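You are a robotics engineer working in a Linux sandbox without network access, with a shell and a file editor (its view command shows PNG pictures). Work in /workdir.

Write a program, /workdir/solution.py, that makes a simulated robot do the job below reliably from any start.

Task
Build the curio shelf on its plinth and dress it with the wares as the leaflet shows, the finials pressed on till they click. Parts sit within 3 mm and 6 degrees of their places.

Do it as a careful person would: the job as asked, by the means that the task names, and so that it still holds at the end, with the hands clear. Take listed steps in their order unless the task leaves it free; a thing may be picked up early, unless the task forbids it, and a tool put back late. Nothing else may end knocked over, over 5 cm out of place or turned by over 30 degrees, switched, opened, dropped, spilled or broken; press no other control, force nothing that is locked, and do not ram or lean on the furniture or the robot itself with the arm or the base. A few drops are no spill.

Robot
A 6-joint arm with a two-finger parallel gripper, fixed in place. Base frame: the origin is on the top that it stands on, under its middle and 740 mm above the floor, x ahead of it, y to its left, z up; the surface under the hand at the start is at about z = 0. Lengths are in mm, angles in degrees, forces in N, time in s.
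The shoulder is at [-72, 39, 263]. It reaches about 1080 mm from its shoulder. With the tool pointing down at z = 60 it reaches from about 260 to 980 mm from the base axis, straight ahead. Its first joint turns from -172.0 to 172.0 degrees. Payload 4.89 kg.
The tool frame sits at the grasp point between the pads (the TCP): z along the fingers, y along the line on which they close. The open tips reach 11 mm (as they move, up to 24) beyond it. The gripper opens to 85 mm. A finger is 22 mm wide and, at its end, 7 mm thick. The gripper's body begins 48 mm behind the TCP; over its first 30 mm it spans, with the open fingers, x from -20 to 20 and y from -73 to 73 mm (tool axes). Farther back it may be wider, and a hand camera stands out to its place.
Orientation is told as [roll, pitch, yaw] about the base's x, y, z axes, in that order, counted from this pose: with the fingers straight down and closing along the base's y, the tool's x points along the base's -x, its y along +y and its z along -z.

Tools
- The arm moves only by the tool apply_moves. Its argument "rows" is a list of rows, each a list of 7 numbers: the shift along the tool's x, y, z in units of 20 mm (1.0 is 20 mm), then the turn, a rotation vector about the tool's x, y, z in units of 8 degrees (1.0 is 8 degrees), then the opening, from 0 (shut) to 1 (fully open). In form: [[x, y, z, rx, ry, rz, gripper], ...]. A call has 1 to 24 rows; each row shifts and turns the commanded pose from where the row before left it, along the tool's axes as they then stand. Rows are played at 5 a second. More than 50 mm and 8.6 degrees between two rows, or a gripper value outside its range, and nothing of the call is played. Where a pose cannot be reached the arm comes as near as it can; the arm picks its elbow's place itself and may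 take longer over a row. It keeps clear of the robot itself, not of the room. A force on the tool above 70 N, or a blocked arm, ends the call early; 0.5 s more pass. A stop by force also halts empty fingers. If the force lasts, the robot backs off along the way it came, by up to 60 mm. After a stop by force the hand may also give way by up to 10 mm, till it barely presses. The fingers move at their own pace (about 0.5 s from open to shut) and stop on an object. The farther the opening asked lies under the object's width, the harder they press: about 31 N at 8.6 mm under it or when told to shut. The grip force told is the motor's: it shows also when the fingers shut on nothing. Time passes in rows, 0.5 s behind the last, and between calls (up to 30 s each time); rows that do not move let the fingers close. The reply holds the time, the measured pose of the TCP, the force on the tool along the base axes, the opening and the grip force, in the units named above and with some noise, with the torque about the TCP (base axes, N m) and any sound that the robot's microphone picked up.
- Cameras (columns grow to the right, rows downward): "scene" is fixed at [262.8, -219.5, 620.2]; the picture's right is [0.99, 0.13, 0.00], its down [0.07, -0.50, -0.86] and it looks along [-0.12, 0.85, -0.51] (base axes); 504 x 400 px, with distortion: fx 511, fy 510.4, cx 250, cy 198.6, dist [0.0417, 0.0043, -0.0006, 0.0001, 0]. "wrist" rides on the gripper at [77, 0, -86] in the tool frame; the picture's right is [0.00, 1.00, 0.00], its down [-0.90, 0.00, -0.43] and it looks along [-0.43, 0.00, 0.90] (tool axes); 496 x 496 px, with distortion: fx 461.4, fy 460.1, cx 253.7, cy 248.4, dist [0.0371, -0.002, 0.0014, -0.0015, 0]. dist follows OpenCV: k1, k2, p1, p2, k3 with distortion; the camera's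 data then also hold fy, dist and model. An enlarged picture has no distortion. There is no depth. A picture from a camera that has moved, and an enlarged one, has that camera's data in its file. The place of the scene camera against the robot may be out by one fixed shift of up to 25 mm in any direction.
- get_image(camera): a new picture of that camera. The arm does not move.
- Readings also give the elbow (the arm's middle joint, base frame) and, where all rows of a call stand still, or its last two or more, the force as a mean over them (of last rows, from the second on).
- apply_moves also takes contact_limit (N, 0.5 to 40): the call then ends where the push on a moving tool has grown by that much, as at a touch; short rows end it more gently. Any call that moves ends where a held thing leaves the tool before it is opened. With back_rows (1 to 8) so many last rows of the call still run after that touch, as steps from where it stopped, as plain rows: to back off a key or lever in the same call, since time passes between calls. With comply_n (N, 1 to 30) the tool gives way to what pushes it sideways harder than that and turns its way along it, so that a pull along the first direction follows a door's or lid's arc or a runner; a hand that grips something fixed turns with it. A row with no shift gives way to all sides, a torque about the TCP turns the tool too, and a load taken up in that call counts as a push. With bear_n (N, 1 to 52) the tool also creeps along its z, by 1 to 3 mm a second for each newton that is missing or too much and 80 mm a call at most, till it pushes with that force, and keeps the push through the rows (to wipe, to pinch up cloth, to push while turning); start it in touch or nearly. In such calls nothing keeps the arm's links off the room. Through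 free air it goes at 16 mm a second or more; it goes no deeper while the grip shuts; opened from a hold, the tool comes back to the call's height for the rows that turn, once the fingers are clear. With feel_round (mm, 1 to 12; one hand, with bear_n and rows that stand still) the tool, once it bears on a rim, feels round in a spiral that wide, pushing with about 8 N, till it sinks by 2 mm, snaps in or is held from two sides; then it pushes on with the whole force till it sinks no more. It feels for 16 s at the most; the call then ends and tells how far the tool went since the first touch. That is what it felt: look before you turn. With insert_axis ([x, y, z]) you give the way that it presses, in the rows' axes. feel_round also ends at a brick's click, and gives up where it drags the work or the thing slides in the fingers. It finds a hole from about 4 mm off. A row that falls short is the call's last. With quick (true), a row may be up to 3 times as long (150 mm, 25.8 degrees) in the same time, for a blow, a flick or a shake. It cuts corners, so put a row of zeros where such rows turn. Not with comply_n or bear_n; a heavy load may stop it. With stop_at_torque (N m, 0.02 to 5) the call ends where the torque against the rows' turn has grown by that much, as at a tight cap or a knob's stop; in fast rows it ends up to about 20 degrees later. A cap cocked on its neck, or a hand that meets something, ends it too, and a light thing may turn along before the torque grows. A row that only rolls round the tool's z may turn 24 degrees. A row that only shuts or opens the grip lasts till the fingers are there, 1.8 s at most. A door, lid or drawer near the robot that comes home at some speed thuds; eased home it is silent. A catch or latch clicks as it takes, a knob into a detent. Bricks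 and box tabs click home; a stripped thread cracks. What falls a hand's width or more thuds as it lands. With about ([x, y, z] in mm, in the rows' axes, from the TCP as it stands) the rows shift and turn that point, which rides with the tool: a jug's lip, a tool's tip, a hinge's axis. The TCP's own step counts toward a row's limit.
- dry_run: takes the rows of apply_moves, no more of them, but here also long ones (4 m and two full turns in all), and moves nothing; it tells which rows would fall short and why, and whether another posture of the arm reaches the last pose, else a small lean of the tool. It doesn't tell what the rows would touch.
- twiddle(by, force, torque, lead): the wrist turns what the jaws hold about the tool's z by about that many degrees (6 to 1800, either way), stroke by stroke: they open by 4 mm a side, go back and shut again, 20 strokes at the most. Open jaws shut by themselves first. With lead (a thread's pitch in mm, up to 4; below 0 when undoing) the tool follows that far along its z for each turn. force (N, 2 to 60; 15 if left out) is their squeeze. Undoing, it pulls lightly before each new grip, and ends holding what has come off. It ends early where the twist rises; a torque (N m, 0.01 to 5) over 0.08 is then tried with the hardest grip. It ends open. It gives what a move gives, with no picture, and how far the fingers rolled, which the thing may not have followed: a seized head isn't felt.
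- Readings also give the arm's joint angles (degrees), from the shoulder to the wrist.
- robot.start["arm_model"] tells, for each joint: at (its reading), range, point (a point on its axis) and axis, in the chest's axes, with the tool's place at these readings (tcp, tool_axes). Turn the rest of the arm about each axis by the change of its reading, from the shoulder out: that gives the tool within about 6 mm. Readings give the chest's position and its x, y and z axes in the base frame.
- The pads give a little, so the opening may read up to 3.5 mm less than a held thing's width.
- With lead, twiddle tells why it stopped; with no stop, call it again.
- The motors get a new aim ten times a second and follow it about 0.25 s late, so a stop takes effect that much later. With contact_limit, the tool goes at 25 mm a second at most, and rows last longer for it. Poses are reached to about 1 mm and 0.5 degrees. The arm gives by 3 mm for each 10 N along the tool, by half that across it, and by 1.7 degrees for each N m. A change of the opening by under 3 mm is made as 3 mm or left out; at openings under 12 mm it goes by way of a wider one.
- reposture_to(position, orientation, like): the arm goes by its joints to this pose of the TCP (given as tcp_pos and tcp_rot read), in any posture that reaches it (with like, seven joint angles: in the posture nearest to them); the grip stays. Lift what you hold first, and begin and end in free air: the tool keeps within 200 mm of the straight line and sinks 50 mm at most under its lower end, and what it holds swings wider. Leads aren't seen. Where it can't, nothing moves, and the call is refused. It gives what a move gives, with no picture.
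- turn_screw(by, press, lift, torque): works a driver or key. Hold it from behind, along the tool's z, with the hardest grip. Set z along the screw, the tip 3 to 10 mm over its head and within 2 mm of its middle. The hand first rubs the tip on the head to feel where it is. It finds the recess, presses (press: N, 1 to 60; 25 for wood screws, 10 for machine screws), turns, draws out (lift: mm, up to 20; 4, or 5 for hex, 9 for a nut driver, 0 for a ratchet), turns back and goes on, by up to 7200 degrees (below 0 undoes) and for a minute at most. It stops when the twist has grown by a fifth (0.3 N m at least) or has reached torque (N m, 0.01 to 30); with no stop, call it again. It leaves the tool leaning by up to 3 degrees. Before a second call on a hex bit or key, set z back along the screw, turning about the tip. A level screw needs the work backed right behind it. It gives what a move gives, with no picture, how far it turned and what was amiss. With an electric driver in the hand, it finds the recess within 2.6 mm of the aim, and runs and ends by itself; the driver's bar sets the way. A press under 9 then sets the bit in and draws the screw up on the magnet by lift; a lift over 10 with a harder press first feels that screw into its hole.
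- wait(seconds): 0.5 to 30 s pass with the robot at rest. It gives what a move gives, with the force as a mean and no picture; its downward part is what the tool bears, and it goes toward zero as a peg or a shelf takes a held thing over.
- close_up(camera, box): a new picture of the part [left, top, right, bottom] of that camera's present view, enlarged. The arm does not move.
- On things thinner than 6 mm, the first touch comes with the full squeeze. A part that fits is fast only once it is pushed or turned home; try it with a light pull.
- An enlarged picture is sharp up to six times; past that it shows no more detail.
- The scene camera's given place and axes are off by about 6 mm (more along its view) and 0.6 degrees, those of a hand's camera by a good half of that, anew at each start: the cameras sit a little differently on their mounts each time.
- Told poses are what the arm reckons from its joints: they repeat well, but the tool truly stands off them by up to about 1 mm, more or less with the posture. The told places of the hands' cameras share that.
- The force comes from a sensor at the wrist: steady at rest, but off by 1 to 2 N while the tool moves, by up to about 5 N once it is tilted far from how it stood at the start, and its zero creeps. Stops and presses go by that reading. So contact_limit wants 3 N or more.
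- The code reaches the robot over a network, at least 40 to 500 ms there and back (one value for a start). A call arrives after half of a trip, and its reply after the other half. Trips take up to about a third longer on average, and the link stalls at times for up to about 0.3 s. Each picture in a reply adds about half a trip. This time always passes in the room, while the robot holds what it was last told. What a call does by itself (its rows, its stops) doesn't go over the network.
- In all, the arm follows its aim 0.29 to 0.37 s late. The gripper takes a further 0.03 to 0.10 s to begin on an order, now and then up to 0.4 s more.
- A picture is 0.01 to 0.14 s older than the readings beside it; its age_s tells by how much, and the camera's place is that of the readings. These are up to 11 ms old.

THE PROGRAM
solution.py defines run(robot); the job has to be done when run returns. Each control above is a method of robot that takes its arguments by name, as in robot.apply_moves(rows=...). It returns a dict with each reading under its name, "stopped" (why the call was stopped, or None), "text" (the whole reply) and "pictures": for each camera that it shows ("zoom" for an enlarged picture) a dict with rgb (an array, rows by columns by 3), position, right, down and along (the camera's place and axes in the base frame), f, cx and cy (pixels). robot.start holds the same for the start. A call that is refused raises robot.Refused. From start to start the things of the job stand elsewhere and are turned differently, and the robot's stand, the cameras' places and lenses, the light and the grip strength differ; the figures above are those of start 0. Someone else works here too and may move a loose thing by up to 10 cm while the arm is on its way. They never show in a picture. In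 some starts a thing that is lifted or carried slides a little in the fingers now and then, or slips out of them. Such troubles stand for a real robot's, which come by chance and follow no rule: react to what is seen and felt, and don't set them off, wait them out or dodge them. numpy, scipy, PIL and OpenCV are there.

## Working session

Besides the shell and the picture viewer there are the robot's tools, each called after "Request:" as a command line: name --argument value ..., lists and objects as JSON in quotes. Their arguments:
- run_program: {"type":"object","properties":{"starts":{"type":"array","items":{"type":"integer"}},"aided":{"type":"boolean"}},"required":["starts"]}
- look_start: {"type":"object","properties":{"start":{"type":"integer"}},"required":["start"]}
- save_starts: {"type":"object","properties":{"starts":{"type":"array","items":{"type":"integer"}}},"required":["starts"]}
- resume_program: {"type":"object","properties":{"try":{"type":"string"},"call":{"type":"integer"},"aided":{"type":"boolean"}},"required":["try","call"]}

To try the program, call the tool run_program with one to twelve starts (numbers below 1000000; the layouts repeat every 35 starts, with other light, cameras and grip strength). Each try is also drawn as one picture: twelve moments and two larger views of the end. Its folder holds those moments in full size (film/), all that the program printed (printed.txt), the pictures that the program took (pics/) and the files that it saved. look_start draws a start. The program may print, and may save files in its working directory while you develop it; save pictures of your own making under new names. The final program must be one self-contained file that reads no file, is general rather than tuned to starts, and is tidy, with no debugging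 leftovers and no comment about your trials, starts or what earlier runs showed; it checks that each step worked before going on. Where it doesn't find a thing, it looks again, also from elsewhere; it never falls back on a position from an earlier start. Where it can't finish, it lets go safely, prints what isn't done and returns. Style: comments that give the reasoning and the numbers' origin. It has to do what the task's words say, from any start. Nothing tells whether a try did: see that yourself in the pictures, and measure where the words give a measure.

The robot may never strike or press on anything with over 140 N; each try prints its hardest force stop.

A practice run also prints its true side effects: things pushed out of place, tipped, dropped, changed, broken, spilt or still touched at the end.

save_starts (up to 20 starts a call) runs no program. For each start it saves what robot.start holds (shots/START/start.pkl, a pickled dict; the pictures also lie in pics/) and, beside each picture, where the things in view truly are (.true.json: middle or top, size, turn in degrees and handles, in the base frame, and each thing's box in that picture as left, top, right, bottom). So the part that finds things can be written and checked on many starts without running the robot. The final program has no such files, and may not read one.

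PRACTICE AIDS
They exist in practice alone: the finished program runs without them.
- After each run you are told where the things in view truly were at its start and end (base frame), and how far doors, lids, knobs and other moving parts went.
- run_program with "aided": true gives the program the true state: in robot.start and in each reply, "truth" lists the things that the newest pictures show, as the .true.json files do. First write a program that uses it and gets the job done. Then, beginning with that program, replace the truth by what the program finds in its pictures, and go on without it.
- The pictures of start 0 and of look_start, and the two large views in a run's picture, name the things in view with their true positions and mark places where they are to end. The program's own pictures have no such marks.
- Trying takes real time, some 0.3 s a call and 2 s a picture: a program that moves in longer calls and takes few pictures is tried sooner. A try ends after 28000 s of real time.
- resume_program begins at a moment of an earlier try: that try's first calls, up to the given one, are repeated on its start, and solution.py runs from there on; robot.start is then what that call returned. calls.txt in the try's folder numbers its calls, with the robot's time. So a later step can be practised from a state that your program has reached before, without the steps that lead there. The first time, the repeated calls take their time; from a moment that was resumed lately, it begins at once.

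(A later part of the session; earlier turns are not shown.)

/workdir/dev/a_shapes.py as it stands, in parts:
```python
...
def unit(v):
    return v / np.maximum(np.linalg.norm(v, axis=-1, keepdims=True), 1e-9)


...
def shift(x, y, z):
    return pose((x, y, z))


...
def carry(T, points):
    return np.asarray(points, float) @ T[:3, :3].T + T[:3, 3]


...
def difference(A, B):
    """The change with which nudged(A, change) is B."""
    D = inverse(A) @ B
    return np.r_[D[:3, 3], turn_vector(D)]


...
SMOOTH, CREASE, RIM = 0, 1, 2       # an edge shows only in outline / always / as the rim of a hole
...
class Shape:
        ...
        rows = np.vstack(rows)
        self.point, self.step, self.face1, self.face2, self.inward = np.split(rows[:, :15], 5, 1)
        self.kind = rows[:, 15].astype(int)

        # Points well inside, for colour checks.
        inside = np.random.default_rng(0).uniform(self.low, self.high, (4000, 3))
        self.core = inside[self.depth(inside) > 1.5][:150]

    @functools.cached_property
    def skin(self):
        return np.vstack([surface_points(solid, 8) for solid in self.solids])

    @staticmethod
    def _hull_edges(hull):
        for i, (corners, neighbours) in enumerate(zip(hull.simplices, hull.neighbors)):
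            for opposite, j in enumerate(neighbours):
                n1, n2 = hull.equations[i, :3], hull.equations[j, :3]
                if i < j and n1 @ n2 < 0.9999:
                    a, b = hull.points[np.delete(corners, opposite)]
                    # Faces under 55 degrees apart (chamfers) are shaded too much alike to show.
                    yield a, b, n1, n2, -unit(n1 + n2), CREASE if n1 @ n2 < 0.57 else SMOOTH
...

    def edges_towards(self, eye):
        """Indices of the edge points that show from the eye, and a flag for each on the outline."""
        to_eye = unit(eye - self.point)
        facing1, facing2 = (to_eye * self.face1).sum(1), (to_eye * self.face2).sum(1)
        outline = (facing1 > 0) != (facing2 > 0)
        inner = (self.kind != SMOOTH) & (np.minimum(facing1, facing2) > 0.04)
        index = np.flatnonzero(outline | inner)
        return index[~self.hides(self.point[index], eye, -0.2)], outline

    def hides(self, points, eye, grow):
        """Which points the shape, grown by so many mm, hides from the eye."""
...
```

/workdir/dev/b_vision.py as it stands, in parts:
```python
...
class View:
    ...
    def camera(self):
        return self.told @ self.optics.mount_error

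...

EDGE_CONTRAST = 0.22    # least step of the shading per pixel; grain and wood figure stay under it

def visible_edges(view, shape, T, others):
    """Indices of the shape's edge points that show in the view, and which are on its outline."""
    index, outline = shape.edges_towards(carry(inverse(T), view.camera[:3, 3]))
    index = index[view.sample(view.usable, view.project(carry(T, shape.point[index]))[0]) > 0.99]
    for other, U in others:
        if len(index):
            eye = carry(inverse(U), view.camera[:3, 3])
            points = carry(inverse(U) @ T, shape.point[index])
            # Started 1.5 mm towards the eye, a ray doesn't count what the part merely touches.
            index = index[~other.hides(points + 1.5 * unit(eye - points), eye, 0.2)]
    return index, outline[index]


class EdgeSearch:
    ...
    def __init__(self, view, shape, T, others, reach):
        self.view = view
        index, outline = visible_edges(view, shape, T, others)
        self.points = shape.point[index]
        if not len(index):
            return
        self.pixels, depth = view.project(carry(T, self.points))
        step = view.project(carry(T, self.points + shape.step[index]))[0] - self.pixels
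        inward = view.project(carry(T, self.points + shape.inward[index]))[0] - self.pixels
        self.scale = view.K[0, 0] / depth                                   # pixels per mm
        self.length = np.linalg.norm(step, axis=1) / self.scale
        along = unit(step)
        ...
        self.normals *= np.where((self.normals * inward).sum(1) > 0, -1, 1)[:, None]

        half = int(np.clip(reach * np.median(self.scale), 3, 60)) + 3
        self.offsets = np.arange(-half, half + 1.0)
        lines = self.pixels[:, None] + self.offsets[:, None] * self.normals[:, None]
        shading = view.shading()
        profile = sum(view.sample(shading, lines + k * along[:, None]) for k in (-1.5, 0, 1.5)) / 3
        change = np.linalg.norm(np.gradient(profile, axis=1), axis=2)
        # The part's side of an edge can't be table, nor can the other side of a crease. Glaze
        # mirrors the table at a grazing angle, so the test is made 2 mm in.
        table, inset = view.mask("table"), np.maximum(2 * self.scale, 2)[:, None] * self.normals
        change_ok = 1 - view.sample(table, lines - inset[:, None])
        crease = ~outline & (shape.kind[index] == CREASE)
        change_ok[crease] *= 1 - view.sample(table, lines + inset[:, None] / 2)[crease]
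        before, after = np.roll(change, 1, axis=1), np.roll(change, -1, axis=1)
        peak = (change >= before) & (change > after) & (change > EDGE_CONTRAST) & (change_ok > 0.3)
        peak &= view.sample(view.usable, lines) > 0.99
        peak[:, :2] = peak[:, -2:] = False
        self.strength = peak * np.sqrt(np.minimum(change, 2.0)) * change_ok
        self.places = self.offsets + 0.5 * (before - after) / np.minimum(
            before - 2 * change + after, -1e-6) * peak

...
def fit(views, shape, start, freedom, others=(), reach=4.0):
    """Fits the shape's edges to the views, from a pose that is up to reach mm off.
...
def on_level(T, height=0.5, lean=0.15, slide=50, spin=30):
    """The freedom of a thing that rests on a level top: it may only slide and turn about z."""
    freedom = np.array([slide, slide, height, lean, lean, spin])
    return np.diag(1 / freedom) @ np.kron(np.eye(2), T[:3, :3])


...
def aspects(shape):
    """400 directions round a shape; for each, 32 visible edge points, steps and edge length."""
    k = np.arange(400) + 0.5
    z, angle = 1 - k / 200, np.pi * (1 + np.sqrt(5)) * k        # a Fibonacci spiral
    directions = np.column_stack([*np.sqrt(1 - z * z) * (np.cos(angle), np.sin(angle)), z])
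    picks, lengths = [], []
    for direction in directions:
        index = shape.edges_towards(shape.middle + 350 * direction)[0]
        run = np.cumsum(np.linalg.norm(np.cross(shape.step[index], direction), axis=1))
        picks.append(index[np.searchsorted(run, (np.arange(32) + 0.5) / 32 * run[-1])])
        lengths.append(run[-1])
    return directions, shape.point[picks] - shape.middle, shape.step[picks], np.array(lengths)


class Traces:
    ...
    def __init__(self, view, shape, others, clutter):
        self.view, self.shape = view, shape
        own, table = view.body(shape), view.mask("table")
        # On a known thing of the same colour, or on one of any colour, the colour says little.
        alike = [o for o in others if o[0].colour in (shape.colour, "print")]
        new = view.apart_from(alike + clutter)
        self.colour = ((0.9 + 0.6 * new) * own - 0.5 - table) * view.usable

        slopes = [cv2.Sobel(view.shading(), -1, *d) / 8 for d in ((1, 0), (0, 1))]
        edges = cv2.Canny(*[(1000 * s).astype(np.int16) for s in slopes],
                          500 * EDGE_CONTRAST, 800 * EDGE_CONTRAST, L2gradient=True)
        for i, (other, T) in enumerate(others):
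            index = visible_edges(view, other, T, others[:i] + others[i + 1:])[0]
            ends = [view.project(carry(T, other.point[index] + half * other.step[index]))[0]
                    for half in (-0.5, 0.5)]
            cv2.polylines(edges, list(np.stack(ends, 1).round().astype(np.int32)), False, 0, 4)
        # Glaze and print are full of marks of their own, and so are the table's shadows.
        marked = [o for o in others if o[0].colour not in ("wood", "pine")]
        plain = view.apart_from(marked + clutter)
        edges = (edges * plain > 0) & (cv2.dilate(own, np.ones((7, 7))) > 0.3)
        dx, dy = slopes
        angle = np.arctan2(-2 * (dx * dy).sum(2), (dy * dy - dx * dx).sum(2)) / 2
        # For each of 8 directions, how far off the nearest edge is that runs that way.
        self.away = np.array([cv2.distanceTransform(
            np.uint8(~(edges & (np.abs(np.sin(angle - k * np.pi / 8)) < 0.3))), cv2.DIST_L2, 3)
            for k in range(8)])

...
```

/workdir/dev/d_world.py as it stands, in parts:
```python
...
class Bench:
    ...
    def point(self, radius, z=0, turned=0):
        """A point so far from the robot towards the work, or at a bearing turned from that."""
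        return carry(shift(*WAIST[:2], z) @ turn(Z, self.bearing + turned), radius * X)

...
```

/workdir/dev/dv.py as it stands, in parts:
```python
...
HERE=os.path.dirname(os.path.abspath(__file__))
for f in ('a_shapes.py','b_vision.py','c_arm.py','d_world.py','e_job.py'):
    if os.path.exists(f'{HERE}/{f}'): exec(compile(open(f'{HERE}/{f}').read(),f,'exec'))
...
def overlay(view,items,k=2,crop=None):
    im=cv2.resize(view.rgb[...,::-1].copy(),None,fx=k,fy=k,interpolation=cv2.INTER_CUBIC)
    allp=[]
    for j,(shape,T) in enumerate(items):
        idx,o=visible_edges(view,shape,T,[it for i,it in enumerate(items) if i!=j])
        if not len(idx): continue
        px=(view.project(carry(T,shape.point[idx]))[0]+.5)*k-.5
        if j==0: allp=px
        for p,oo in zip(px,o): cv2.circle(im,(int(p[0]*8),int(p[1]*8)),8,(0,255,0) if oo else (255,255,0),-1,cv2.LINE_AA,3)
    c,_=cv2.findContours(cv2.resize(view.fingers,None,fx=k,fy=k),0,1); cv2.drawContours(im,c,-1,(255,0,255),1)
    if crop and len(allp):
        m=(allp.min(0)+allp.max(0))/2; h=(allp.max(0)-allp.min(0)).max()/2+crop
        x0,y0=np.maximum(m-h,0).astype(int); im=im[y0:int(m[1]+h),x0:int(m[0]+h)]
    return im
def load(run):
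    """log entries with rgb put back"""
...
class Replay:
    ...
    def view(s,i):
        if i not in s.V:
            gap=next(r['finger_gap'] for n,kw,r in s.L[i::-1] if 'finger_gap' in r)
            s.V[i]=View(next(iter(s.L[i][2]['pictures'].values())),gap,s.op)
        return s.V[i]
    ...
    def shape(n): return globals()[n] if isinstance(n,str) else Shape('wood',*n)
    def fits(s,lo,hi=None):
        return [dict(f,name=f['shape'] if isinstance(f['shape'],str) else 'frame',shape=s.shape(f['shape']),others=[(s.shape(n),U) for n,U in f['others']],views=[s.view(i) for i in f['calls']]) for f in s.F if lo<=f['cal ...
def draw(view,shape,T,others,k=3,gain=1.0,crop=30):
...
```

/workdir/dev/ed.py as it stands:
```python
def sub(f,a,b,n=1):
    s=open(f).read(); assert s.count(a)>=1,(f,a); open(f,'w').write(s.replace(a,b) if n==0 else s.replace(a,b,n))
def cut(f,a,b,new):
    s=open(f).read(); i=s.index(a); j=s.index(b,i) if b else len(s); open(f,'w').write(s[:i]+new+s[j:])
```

View /workdir/v/a.png

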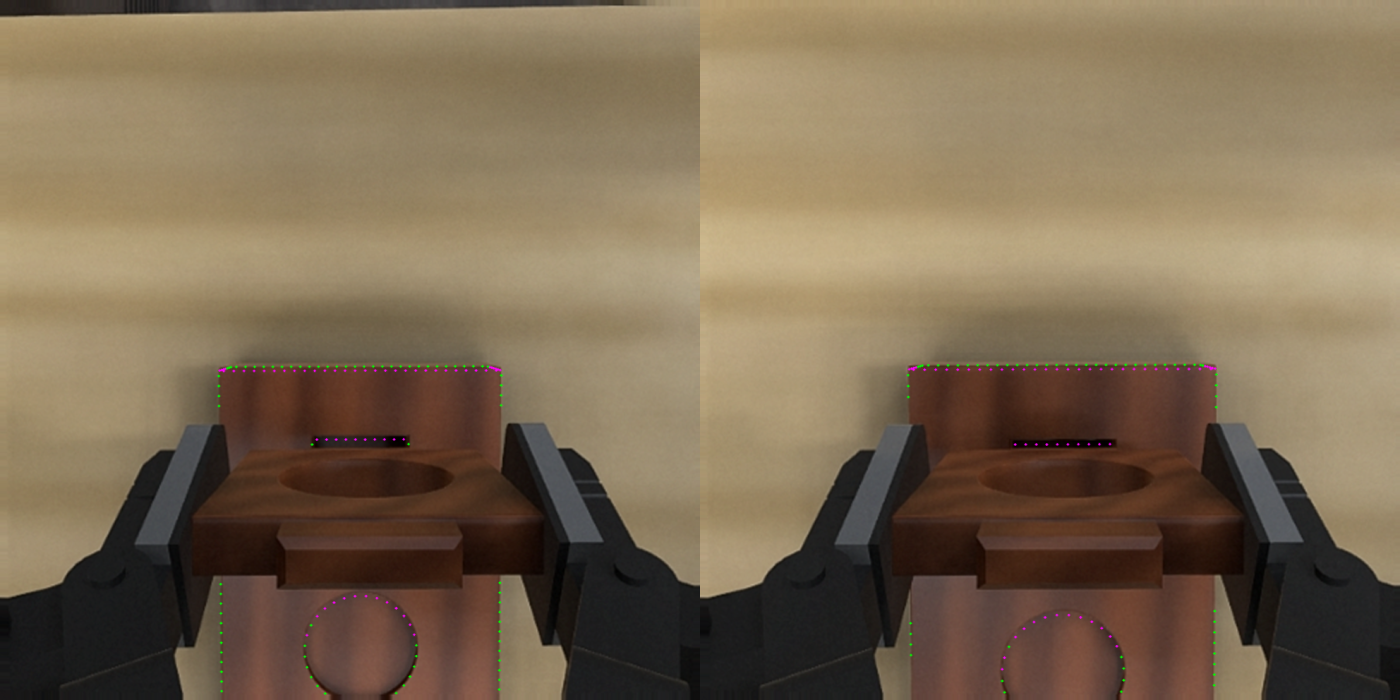

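```bash
cd /workdir/dev; sed -n 283,328p b_vision.py; cat > t94.py <<'E'
from dv import *
R=Replay(sys.argv[1]); ims=[]
for c in map(int,sys.argv[2].split(',')):
    F=[f for f in R.fits(c) if f['name']=='frame']
    for f in F:
        g=fit(f['views'],f['shape'],f['start'],f['whiten'],f['others'],f['reach']); print(c,f['reach'],difference(f['start'],g.pose),g[1:])
    f=F[0]
    for dx in (-2,-1.5,-1,-.5,0,.5,1,1.5,2):
        T=f['T']@shift(dx,0,0); g=fit(f['views'],f['shape'],T,on_level(T,.3,.05,.3,.3),f['others'],1); print('  ',dx,difference(f['T'],g.pose),g[1:])
    T=f['T']@shift(float(sys.argv[3]),0,0)
    im=draw(f['views'][0],f['shape'],T,f['others'],k=6,gain=1.5,crop=500)[1450:2000,850:1550]; ims.append(im)
    ims.append(np.clip(cv2.resize(f['views'][0].rgb[...,::-1],None,fx=6,fy=6,interpolation=cv2.INTER_CUBIC)*1.5,0,255).astype(np.uint8)[1450:2000,850:1550])
cv2.imwrite('../v/a.png',np.vstack([np.hstack(ims[i:i+2]) for i in range(0,len(ims),2)]))
E
OMP_NUM_THREADS=1 python3 t94.py 060_start158 111,113 -1.2
```

```text
        near = np.exp(-0.5 * ((s.places[every, None] - s.offsets[:, None]) / width) ** 2)
        evidence = (near * np.minimum(s.strength[every, None], 0.8)).max(2)
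        evidence *= s.length[every, None] * every.step
        columns = (grid @ (rate[every] @ ways).T - s.offsets[0]).round().astype(int)
        score += evidence[np.arange(len(evidence)), columns.clip(0, len(s.offsets) - 1)].sum(1)
    return nudged(start, ways @ grid[score.argmax()]), spacing


def search_edges(views, shape, T, others, reach):
    searches = [EdgeSearch(view, shape, T, others, reach) for view in views]
    return [s for s in searches if len(s.points)]


def colour_fill(views, shape, T, others=()):
    """The share of the shape's body, as far as it is in sight, that has its colour."""
    right = total = 0.0
    points = carry(T, shape.core)
    for view in views:
        pixels = view.project(points)[0]
        seen = view.sample(view.usable, pixels)
        for other, U in others:
            eye = carry(inverse(U), view.camera[:3, 3])
            seen *= ~other.hides(carry(inverse(U), points), eye, 0)
        right += view.sample(view.body(shape), pixels) @ seen
        total += seen.sum()
    return (right + 1) / (total + 1)


def fit(views, shape, start, freedom, others=(), reach=4.0):
    """Fits the shape's edges to the views, from a pose that is up to reach mm off.

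    freedom tells how far the pose may stray from start along and about its own axes, as six
    standard deviations or as a 6 x 6 matrix that whitens the change. others are (shape, pose)
    pairs that may hide it.
    """
    whiten = np.diag(1 / np.asarray(freedom, float)) if np.ndim(freedom) == 1 else freedom
    searches = search_edges(views, shape, start, others, 1.2 * reach)
    if not searches:
        return Fit(start, 0.0, 0.0, 0.0)
    T, spacing = coarse_fit(searches, start, whiten, reach)
    for spreads in ([2 * spacing, 1.3 * spacing], [0.5, 0.3, 0.2]):
        searches = search_edges(views, shape, T, others, 1.5 * spreads[0] + 0.5)
        if not searches:
            return Fit(start, 0.0, 0.0, 0.0)
        for spread in np.repeat(spreads, 2):
            picks = [s.best(T, spread) for s in searches]
111 2.5 [ 0.93  0.62  0.05 -0.    0.   -0.  ] (np.float64(0.5838332333742023), np.float32(0.9943067), np.float64(388.2510029582385))
111 10 [ 0.96  0.73  0.01 -0.   -0.    0.05] (np.float64(0.5854323525560593), np.float32(0.99527025), np.float64(391.1927667357708))
   -2 [-2.01  0.01 -0.01 -0.   -0.    0.01] (np.float64(0.4365483883177552), np.float32(1.0), np.float64(388.16001551131717))
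   -1.5 [-1.27  0.02  0.07 -0.    0.    0.  ] (np.float64(0.6707264771508009), np.float32(1.0), np.float64(388.22127282855706))
   -1 [-1.04  0.01  0.05 -0.   -0.    0.  ] (np.float64(0.6360426917710876), np.float32(1.0), np.float64(388.2316921463347))
   -0.5 [-0.29  0.03  0.02 -0.    0.    0.01] (np.float64(0.6073164076330906), np.float32(0.97759074), np.float64(388.2471737991228))
   0 [ 0.04  0.03  0.01 -0.   -0.    0.01] (np.float64(0.5854174176021774), np.float32(0.99868554), np.float64(391.19952011596865))
   0.5 [ 0.18  0.02 -0.   -0.   -0.    0.01] (np.float64(0.5738582639474201), np.float32(1.0), np.float64(391.2054033369589))
   1 [ 0.84  0.    0.02  0.   -0.    0.01] (np.float64(0.34110138214314817), np.float32(1.0), np.float64(381.97870995554047))
   1.5 [ 1.47  0.01  0.03 -0.    0.    0.01] (np.float64(0.3090664582348008), np.float32(1.0), np.float64(369.95504181335707))
   2 [ 2.1   0.01  0.05 -0.    0.    0.01] (np.float64(0.3809868741573711), np.float32(1.0), np.float64(369.9991298182824))
113 2.5 [ 0.01  0.31  0.01 -0.    0.    0.02] (np.float64(0.513813567172221), np.float32(0.9820884), np.float64(325.1156714579148))
113 10 [ 0.05  0.4  -0.   -0.   -0.    0.06] (np.float64(0.5017507797171471), np.float32(0.985046), np.float64(325.08417757902043))
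   -2 [-1.79 -0.02  0.03  0.    0.   -0.01] (np.float64(0.48433394128661134), np.float32(0.9940497), np.float64(333.8354388011938))
   -1.5 [-1.31 -0.   -0.   -0.    0.   -0.01] (np.float64(0.592807694518119), np.float32(0.99194586), np.float64(336.78160906362996))
   -1 [-1.1   0.01 -0.04 -0.   -0.   -0.01] (np.float64(0.5386656275373871), np.float32(0.9911765), np.float64(339.72815998470026))
   -0.5 [-0.12  0.    0.02 -0.    0.    0.  ] (np.float64(0.5287531355554861), np.float32(0.98106205), np.float64(333.93494897066245))
   0 [ 0.02  0.02  0.   -0.    0.    0.01] (np.float64(0.5118412754245514), np.float32(0.98337156), np.float64(325.11989041785563))
   0.5 [ 0.15  0.   -0.02 -0.   -0.   -0.01] (np.float64(0.5133883831935374), np.float32(0.9907407), np.float64(322.15916018646715))
   1 [ 0.93 -0.01 -0.02  0.   -0.   -0.02] (np.float64(0.2624275995497528), np.float32(1.0), np.float64(293.37946257145984))
   1.5 [ 1.48 -0.01 -0.01 -0.   -0.   -0.02] (np.float64(0.2683648041057109), np.float32(1.0), np.float64(286.86964644550534))
   2 [ 1.99 -0.01 -0.02 -0.   -0.   -0.01] (np.float64(0.2717291822493466), np.float32(1.0), np.float64(292.7688091796974))
```

View /workdir/v/a.png

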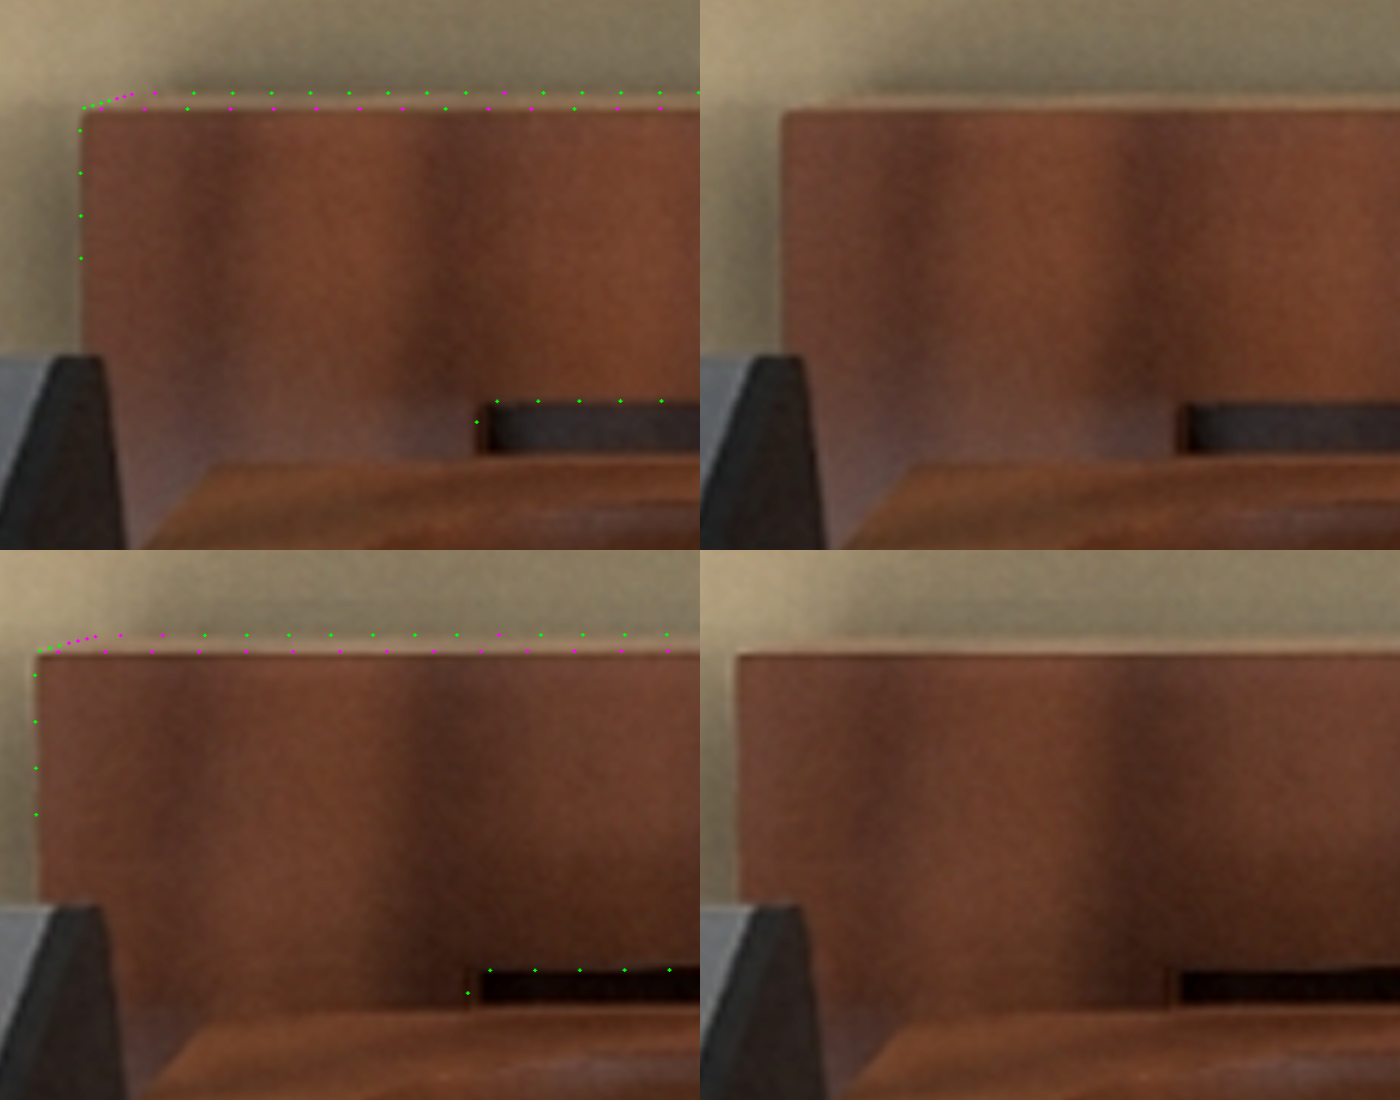

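```bash
cd /workdir/dev; python3 - <<'E'
from ed import *
sub('b_vision.py',"""        # The part's side of an edge can't be table, nor can the other side of a crease. Glaze
        # mirrors the table at a grazing angle, so the test is made 2 mm in.
""","""        # The part's side of an edge can't be table, nor can the other side of a crease. Glaze
        # and varnish mirror the table at a grazing angle, so the test is made 2 mm in, and not
        # on a face that is seen nearly edge-on.
""")
sub('b_vision.py',"""        crease = ~outline & (shape.kind[index] == CREASE)
""","""        facing = shape.facing(carry(inverse(T), view.camera[:3, 3])).min(0)
        crease = (facing[index] > GRAZE) & (shape.kind[index] == CREASE)
""")
sub('b_vision.py',"""        index, outline = visible_edges(view, shape, T, others)
        self.points""","""        index = visible_edges(view, shape, T, others)[0]
        self.points""")
sub('b_vision.py',"EDGE_CONTRAST = 0.22 ","GRAZE = 0.2\nEDGE_CONTRAST = 0.22 ")
sub('a_shapes.py',"""    def edges_towards(self, eye):
        \"\"\"Indices of the edge points that show from the eye, and a flag for each on the outline.\"\"\"
        to_eye = unit(eye - self.point)
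        facing1, facing2 = (to_eye * self.face1).sum(1), (to_eye * self.face2).sum(1)
""","""    def facing(self, eye):
        \"\"\"How squarely the two faces at each edge point are seen from the eye, as cosines.\"\"\"
        return (unit(eye - self.point) * (self.face1, self.face2)).sum(2)

    def edges_towards(self, eye):
        \"\"\"Indices of the edge points that show from the eye, and a flag for each on the outline.\"\"\"
        facing1, facing2 = self.facing(eye)
""")
E
cat > t95.py <<'E'
import dv
from dv import *
import glob
out=[]
for d in sorted(glob.glob('/workdir/runs/060_start*'))[int(sys.argv[1])::2]:
    R=Replay(os.path.basename(d))
    for k,f0 in enumerate(R.F):
        if f0['reach']!=2.5 or len(f0['calls'])!=1: continue
        if isinstance(f0['shape'],str) and f0['shape'] in('RED_CUP','WHITE_CUP','BLUE_CUP','VASE','LID','TEAPOT','FINIAL'): continue
        sh=R.shape(f0['shape']); oth=[(R.shape(n),U) for n,U in f0['others']]; V=[R.view(i) for i in f0['calls']]
        row=[]
        for g in (0.0,0.2,0.35):
            dv.GRAZE=g
            h=fit(V,sh,f0['start'],f0['whiten'],oth,2.5); row.append((h.support,np.linalg.norm(difference(f0['start'],h.pose)[:3]),h.pose))
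        out.append((os.path.basename(d),f0['call'],f0['shape'] if isinstance(f0['shape'],str) else 'frame',row,h.seen))
pickle.dump(out,open('/tmp/t95_%s.pkl'%sys.argv[1],'wb'))
E
(OMP_NUM_THREADS=1 python3 t95.py 0 & OMP_NUM_THREADS=1 python3 t95.py 1; wait); python3 - <<'E'
import pickle,numpy as np
o=sum((pickle.load(open(f'/tmp/t95_{i}.pkl','rb')) for i in (0,1)),[])
o=[r for r in o if r[4]>100]
s=np.array([[x[0] for x in r[3]] for r in o]); m=np.array([[x[1] for x in r[3]] for r in o])
print(len(o)); print(np.percentile(s,[0.5,1,5,25,50],axis=0).round(3)); print(m.mean(0))
for r in o:
    d=[np.linalg.norm((x[2]-r[3][0][2])[:3,3]) for x in r[3]]
    if max(d)>0.5: print(r[:3],[round(x[0],2) for x in r[3]],[round(x[1],2) for x in r[3]],np.round(d,2))
E
```

```text
1584
[[0.366 0.366 0.366]
 [0.547 0.621 0.647]
 [0.785 0.791 0.791]
 [0.898 0.9   0.901]
 [0.945 0.949 0.95 ]]
[0.44280414 0.44383722 0.44371323]
('060_start155', 368, 'SHORT_BOARD') [np.float64(0.84), np.float64(0.98), np.float64(0.98)] [np.float64(2.58), np.float64(3.05), np.float64(3.05)] [0.   0.79 0.79]
('060_start158', 111, 'frame') [np.float64(0.58), np.float64(0.87), np.float64(0.87)] [np.float64(1.12), np.float64(0.6), np.float64(0.6)] [0.   1.11 1.11]
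('060_start158', 113, 'frame') [np.float64(0.51), np.float64(0.75), np.float64(0.75)] [np.float64(0.31), np.float64(1.18), np.float64(1.18)] [0.   1.14 1.14]
('060_start158', 159, 'frame') [np.float64(0.64), np.float64(0.74), np.float64(0.74)] [np.float64(0.73), np.float64(0.83), np.float64(0.83)] [0.   0.81 0.81]
('060_start158', 161, 'frame') [np.float64(0.53), np.float64(0.76), np.float64(0.76)] [np.float64(0.22), np.float64(0.76), np.float64(0.76)] [0.   0.96 0.96]
```

```bash
cd /workdir/dev; grep -n "edges_towards\|visible_edges" a_shapes.py b_vision.py c_arm.py d_world.py e_job.py dv.py; python3 - <<'E'
from ed import *
sub('b_vision.py',"GRAZE = 0.2\n","")
sub('b_vision.py',"facing[index] > GRAZE","facing[index] > 0.3")
sub('a_shapes.py','"""Indices of the edge points that show from the eye, and a flag for each on the outline."""','"""Indices of the edge points that show from the eye."""')
sub('a_shapes.py',"return index[~self.hides(self.point[index], eye, -0.2)], outline","return index[~self.hides(self.point[index], eye, -0.2)]")
sub('b_vision.py','"""Indices of the shape\'s edge points that show in the view, and which are on its outline."""','"""Indices of the shape\'s edge points that show in the view."""')
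sub('b_vision.py',"index, outline = shape.edges_towards(","index = shape.edges_towards(")
sub('b_vision.py',"    return index, outline[index]","    return index")
sub('b_vision.py',"index = visible_edges(view, shape, T, others)[0]","index = visible_edges(view, shape, T, others)")
sub('b_vision.py',"shape.edges_towards(shape.middle + 350 * direction)[0]","shape.edges_towards(shape.middle + 350 * direction)")
sub('b_vision.py',"others[:i] + others[i + 1:])[0]","others[:i] + others[i + 1:])")
sub('b_vision.py',"-1, -1)\n\n\n\n@functools.cache","-1, -1)\n\n\n@functools.cache")
sub('dv.py',"idx,o=visible_edges(view,shape,T,[it for i,it in enumerate(items) if i!=j])","idx=visible_edges(view,shape,T,[it for i,it in enumerate(items) if i!=j]); o=np.ones(len(idx),bool)")
E
grep -n "edges_towards\|visible_edges" a_shapes.py b_vision.py c_arm.py d_world.py e_job.py; ./build.sh d_world.py e_job.py; cp -r /workdir/dev /workdir/dev_bak_061; grep -B6 -A8 "TROUBLE" ../runs/060_start154/trace.txt | cut -c1-170 | head -70
```

```text
a_shapes.py:205:    def edges_towards(self, eye):
b_vision.py:181:def visible_edges(view, shape, T, others):
b_vision.py:183:    index, outline = shape.edges_towards(carry(inverse(T), view.camera[:3, 3]))
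b_vision.py:199:        index = visible_edges(view, shape, T, others)[0]
b_vision.py:459:        index = shape.edges_towards(shape.middle + 350 * direction)[0]
b_vision.py:484:            index = visible_edges(view, other, T, others[:i] + others[i + 1:])[0]
dv.py:15:        idx,o=visible_edges(view,shape,T,[it for i,it in enumerate(items) if i!=j])
a_shapes.py:205:    def edges_towards(self, eye):
b_vision.py:180:def visible_edges(view, shape, T, others):
b_vision.py:182:    index = shape.edges_towards(carry(inverse(T), view.camera[:3, 3]))
b_vision.py:198:        index = visible_edges(view, shape, T, others)
b_vision.py:457:        index = shape.edges_towards(shape.middle + 350 * direction)
b_vision.py:482:            index = visible_edges(view, other, T, others[:i] + others[i + 1:])
[489] == left finial put_aside [ 312.6  -517.45    7.45] [ 151.97 -460.91    0.  ] [ 17. 122. 120.] [ -12.  143. -105.]
[492]  refit left finial [-0.15  0.03  0.48 -0.35  0.02  0.  ] 0.98 0.92853266 80.15
[495]  refit left finial [0.13 0.17 0.41 0.01 0.02 0.  ] 0.89 0.9395099 77.12
[495]  at grip [-0.39  0.72  0.02 -0.04  0.24 -0.05]
[496]  gap 14.80 15 [1.54 0.   0.01]
[498]  held [-0.44 -0.34 -0.23 -0.02  0.18 -0.1 ] 0.69 0.9481583 37.58
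[498] TROUBLE there is no clear way for the arm 
[500]  held [-0.16 -0.1  -0.09 -0.02  0.08 -0.03] 0.66 0.9251503 34.70
[505]  held [ 0.07  0.04 -0.    0.07 -0.05  0.  ] 0.92 0.9447429 36.12
[506] stop stopped in row 16: the force on the tool changed by as much as was asked; the commanded po [ 176.6  -376.54   24.19] [ 0.1 -1.5 -0.1] 14.80
[506]  aside [ 0.32 -0.8   0.23 -0.14  0.15 -0.15] [ 0.1 -1.5 -0.1]
[509]  refit left finial [-0.17  0.8  -0.01  0.    0.    0.05] 0.96 0.99496037 80.19
[512]  refit left finial [ 0.61  0.3  -0.04  0.01  0.01 -0.02] 0.87 1.0 80.11
[512]   check plinth 0.90 0.84 0.9968615 679.47
[512] == left finial put_home [ 159.25 -367.3    -0.05] [  32.68 -670.25  192.32] [-0. 90.  5.] [ 0. 90. 59.]
--
[582] == right finial put_aside [ 139.5  -460.72    7.55] [ 141.61 -462.86    0.  ] [ 24. 117. 135.] [ -14.  143. -107.]
[585]  refit right finial [-0.19 -0.08  0.22  0.04  0.02  0.  ] 0.96 0.94408685 80.14
[588]  refit right finial [ 0.11  0.22  0.4  -0.    0.01 -0.  ] 0.87 0.9437745 77.08
[588]  at grip [-0.21  0.74  0.64 -0.29 -0.06 -0.26]
[589]  gap 14.80 15 [ 0.72 -1.21  0.  ]
[591]  held [-0.21 -0.45 -0.15 -0.07  0.16 -0.12] 0.77 0.9454462 37.60
[591] TROUBLE there is no clear way for the arm 
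[593]  held [-0.14 -0.04 -0.09 -0.01  0.06 -0.01] 0.66 0.91816485 34.71
[598]  held [ 0.06 -0.11 -0.03 -0.03 -0.02 -0.03] 0.92 0.93534607 36.13
[599] stop stopped in row 16: the force on the tool changed by as much as was asked; the commanded po [ 142.6  -383.54   24.09] [ 0.3 -1.8 -0.1] 14.80
[599]  aside [ 0.31 -0.01 -0.08 -0.05 -0.04 -0.03] [ 0.3 -1.8 -0.1]
[602]  refit right finial [-0.27  0.06 -0.02  0.01 -0.    0.08] 0.93 0.991105 80.18
[605]  refit right finial [0.56 0.25 0.01 0.   0.   0.01] 0.92 1.0 79.99
[605]   check plinth 0.27 0.65 0.9998577 453.65
[605] == right finial put_home [ 125.59 -374.35   -0.01] [ 210.86 -645.17  191.7 ] [-0. 90. -1.] [ 0. 90. 73.]
```

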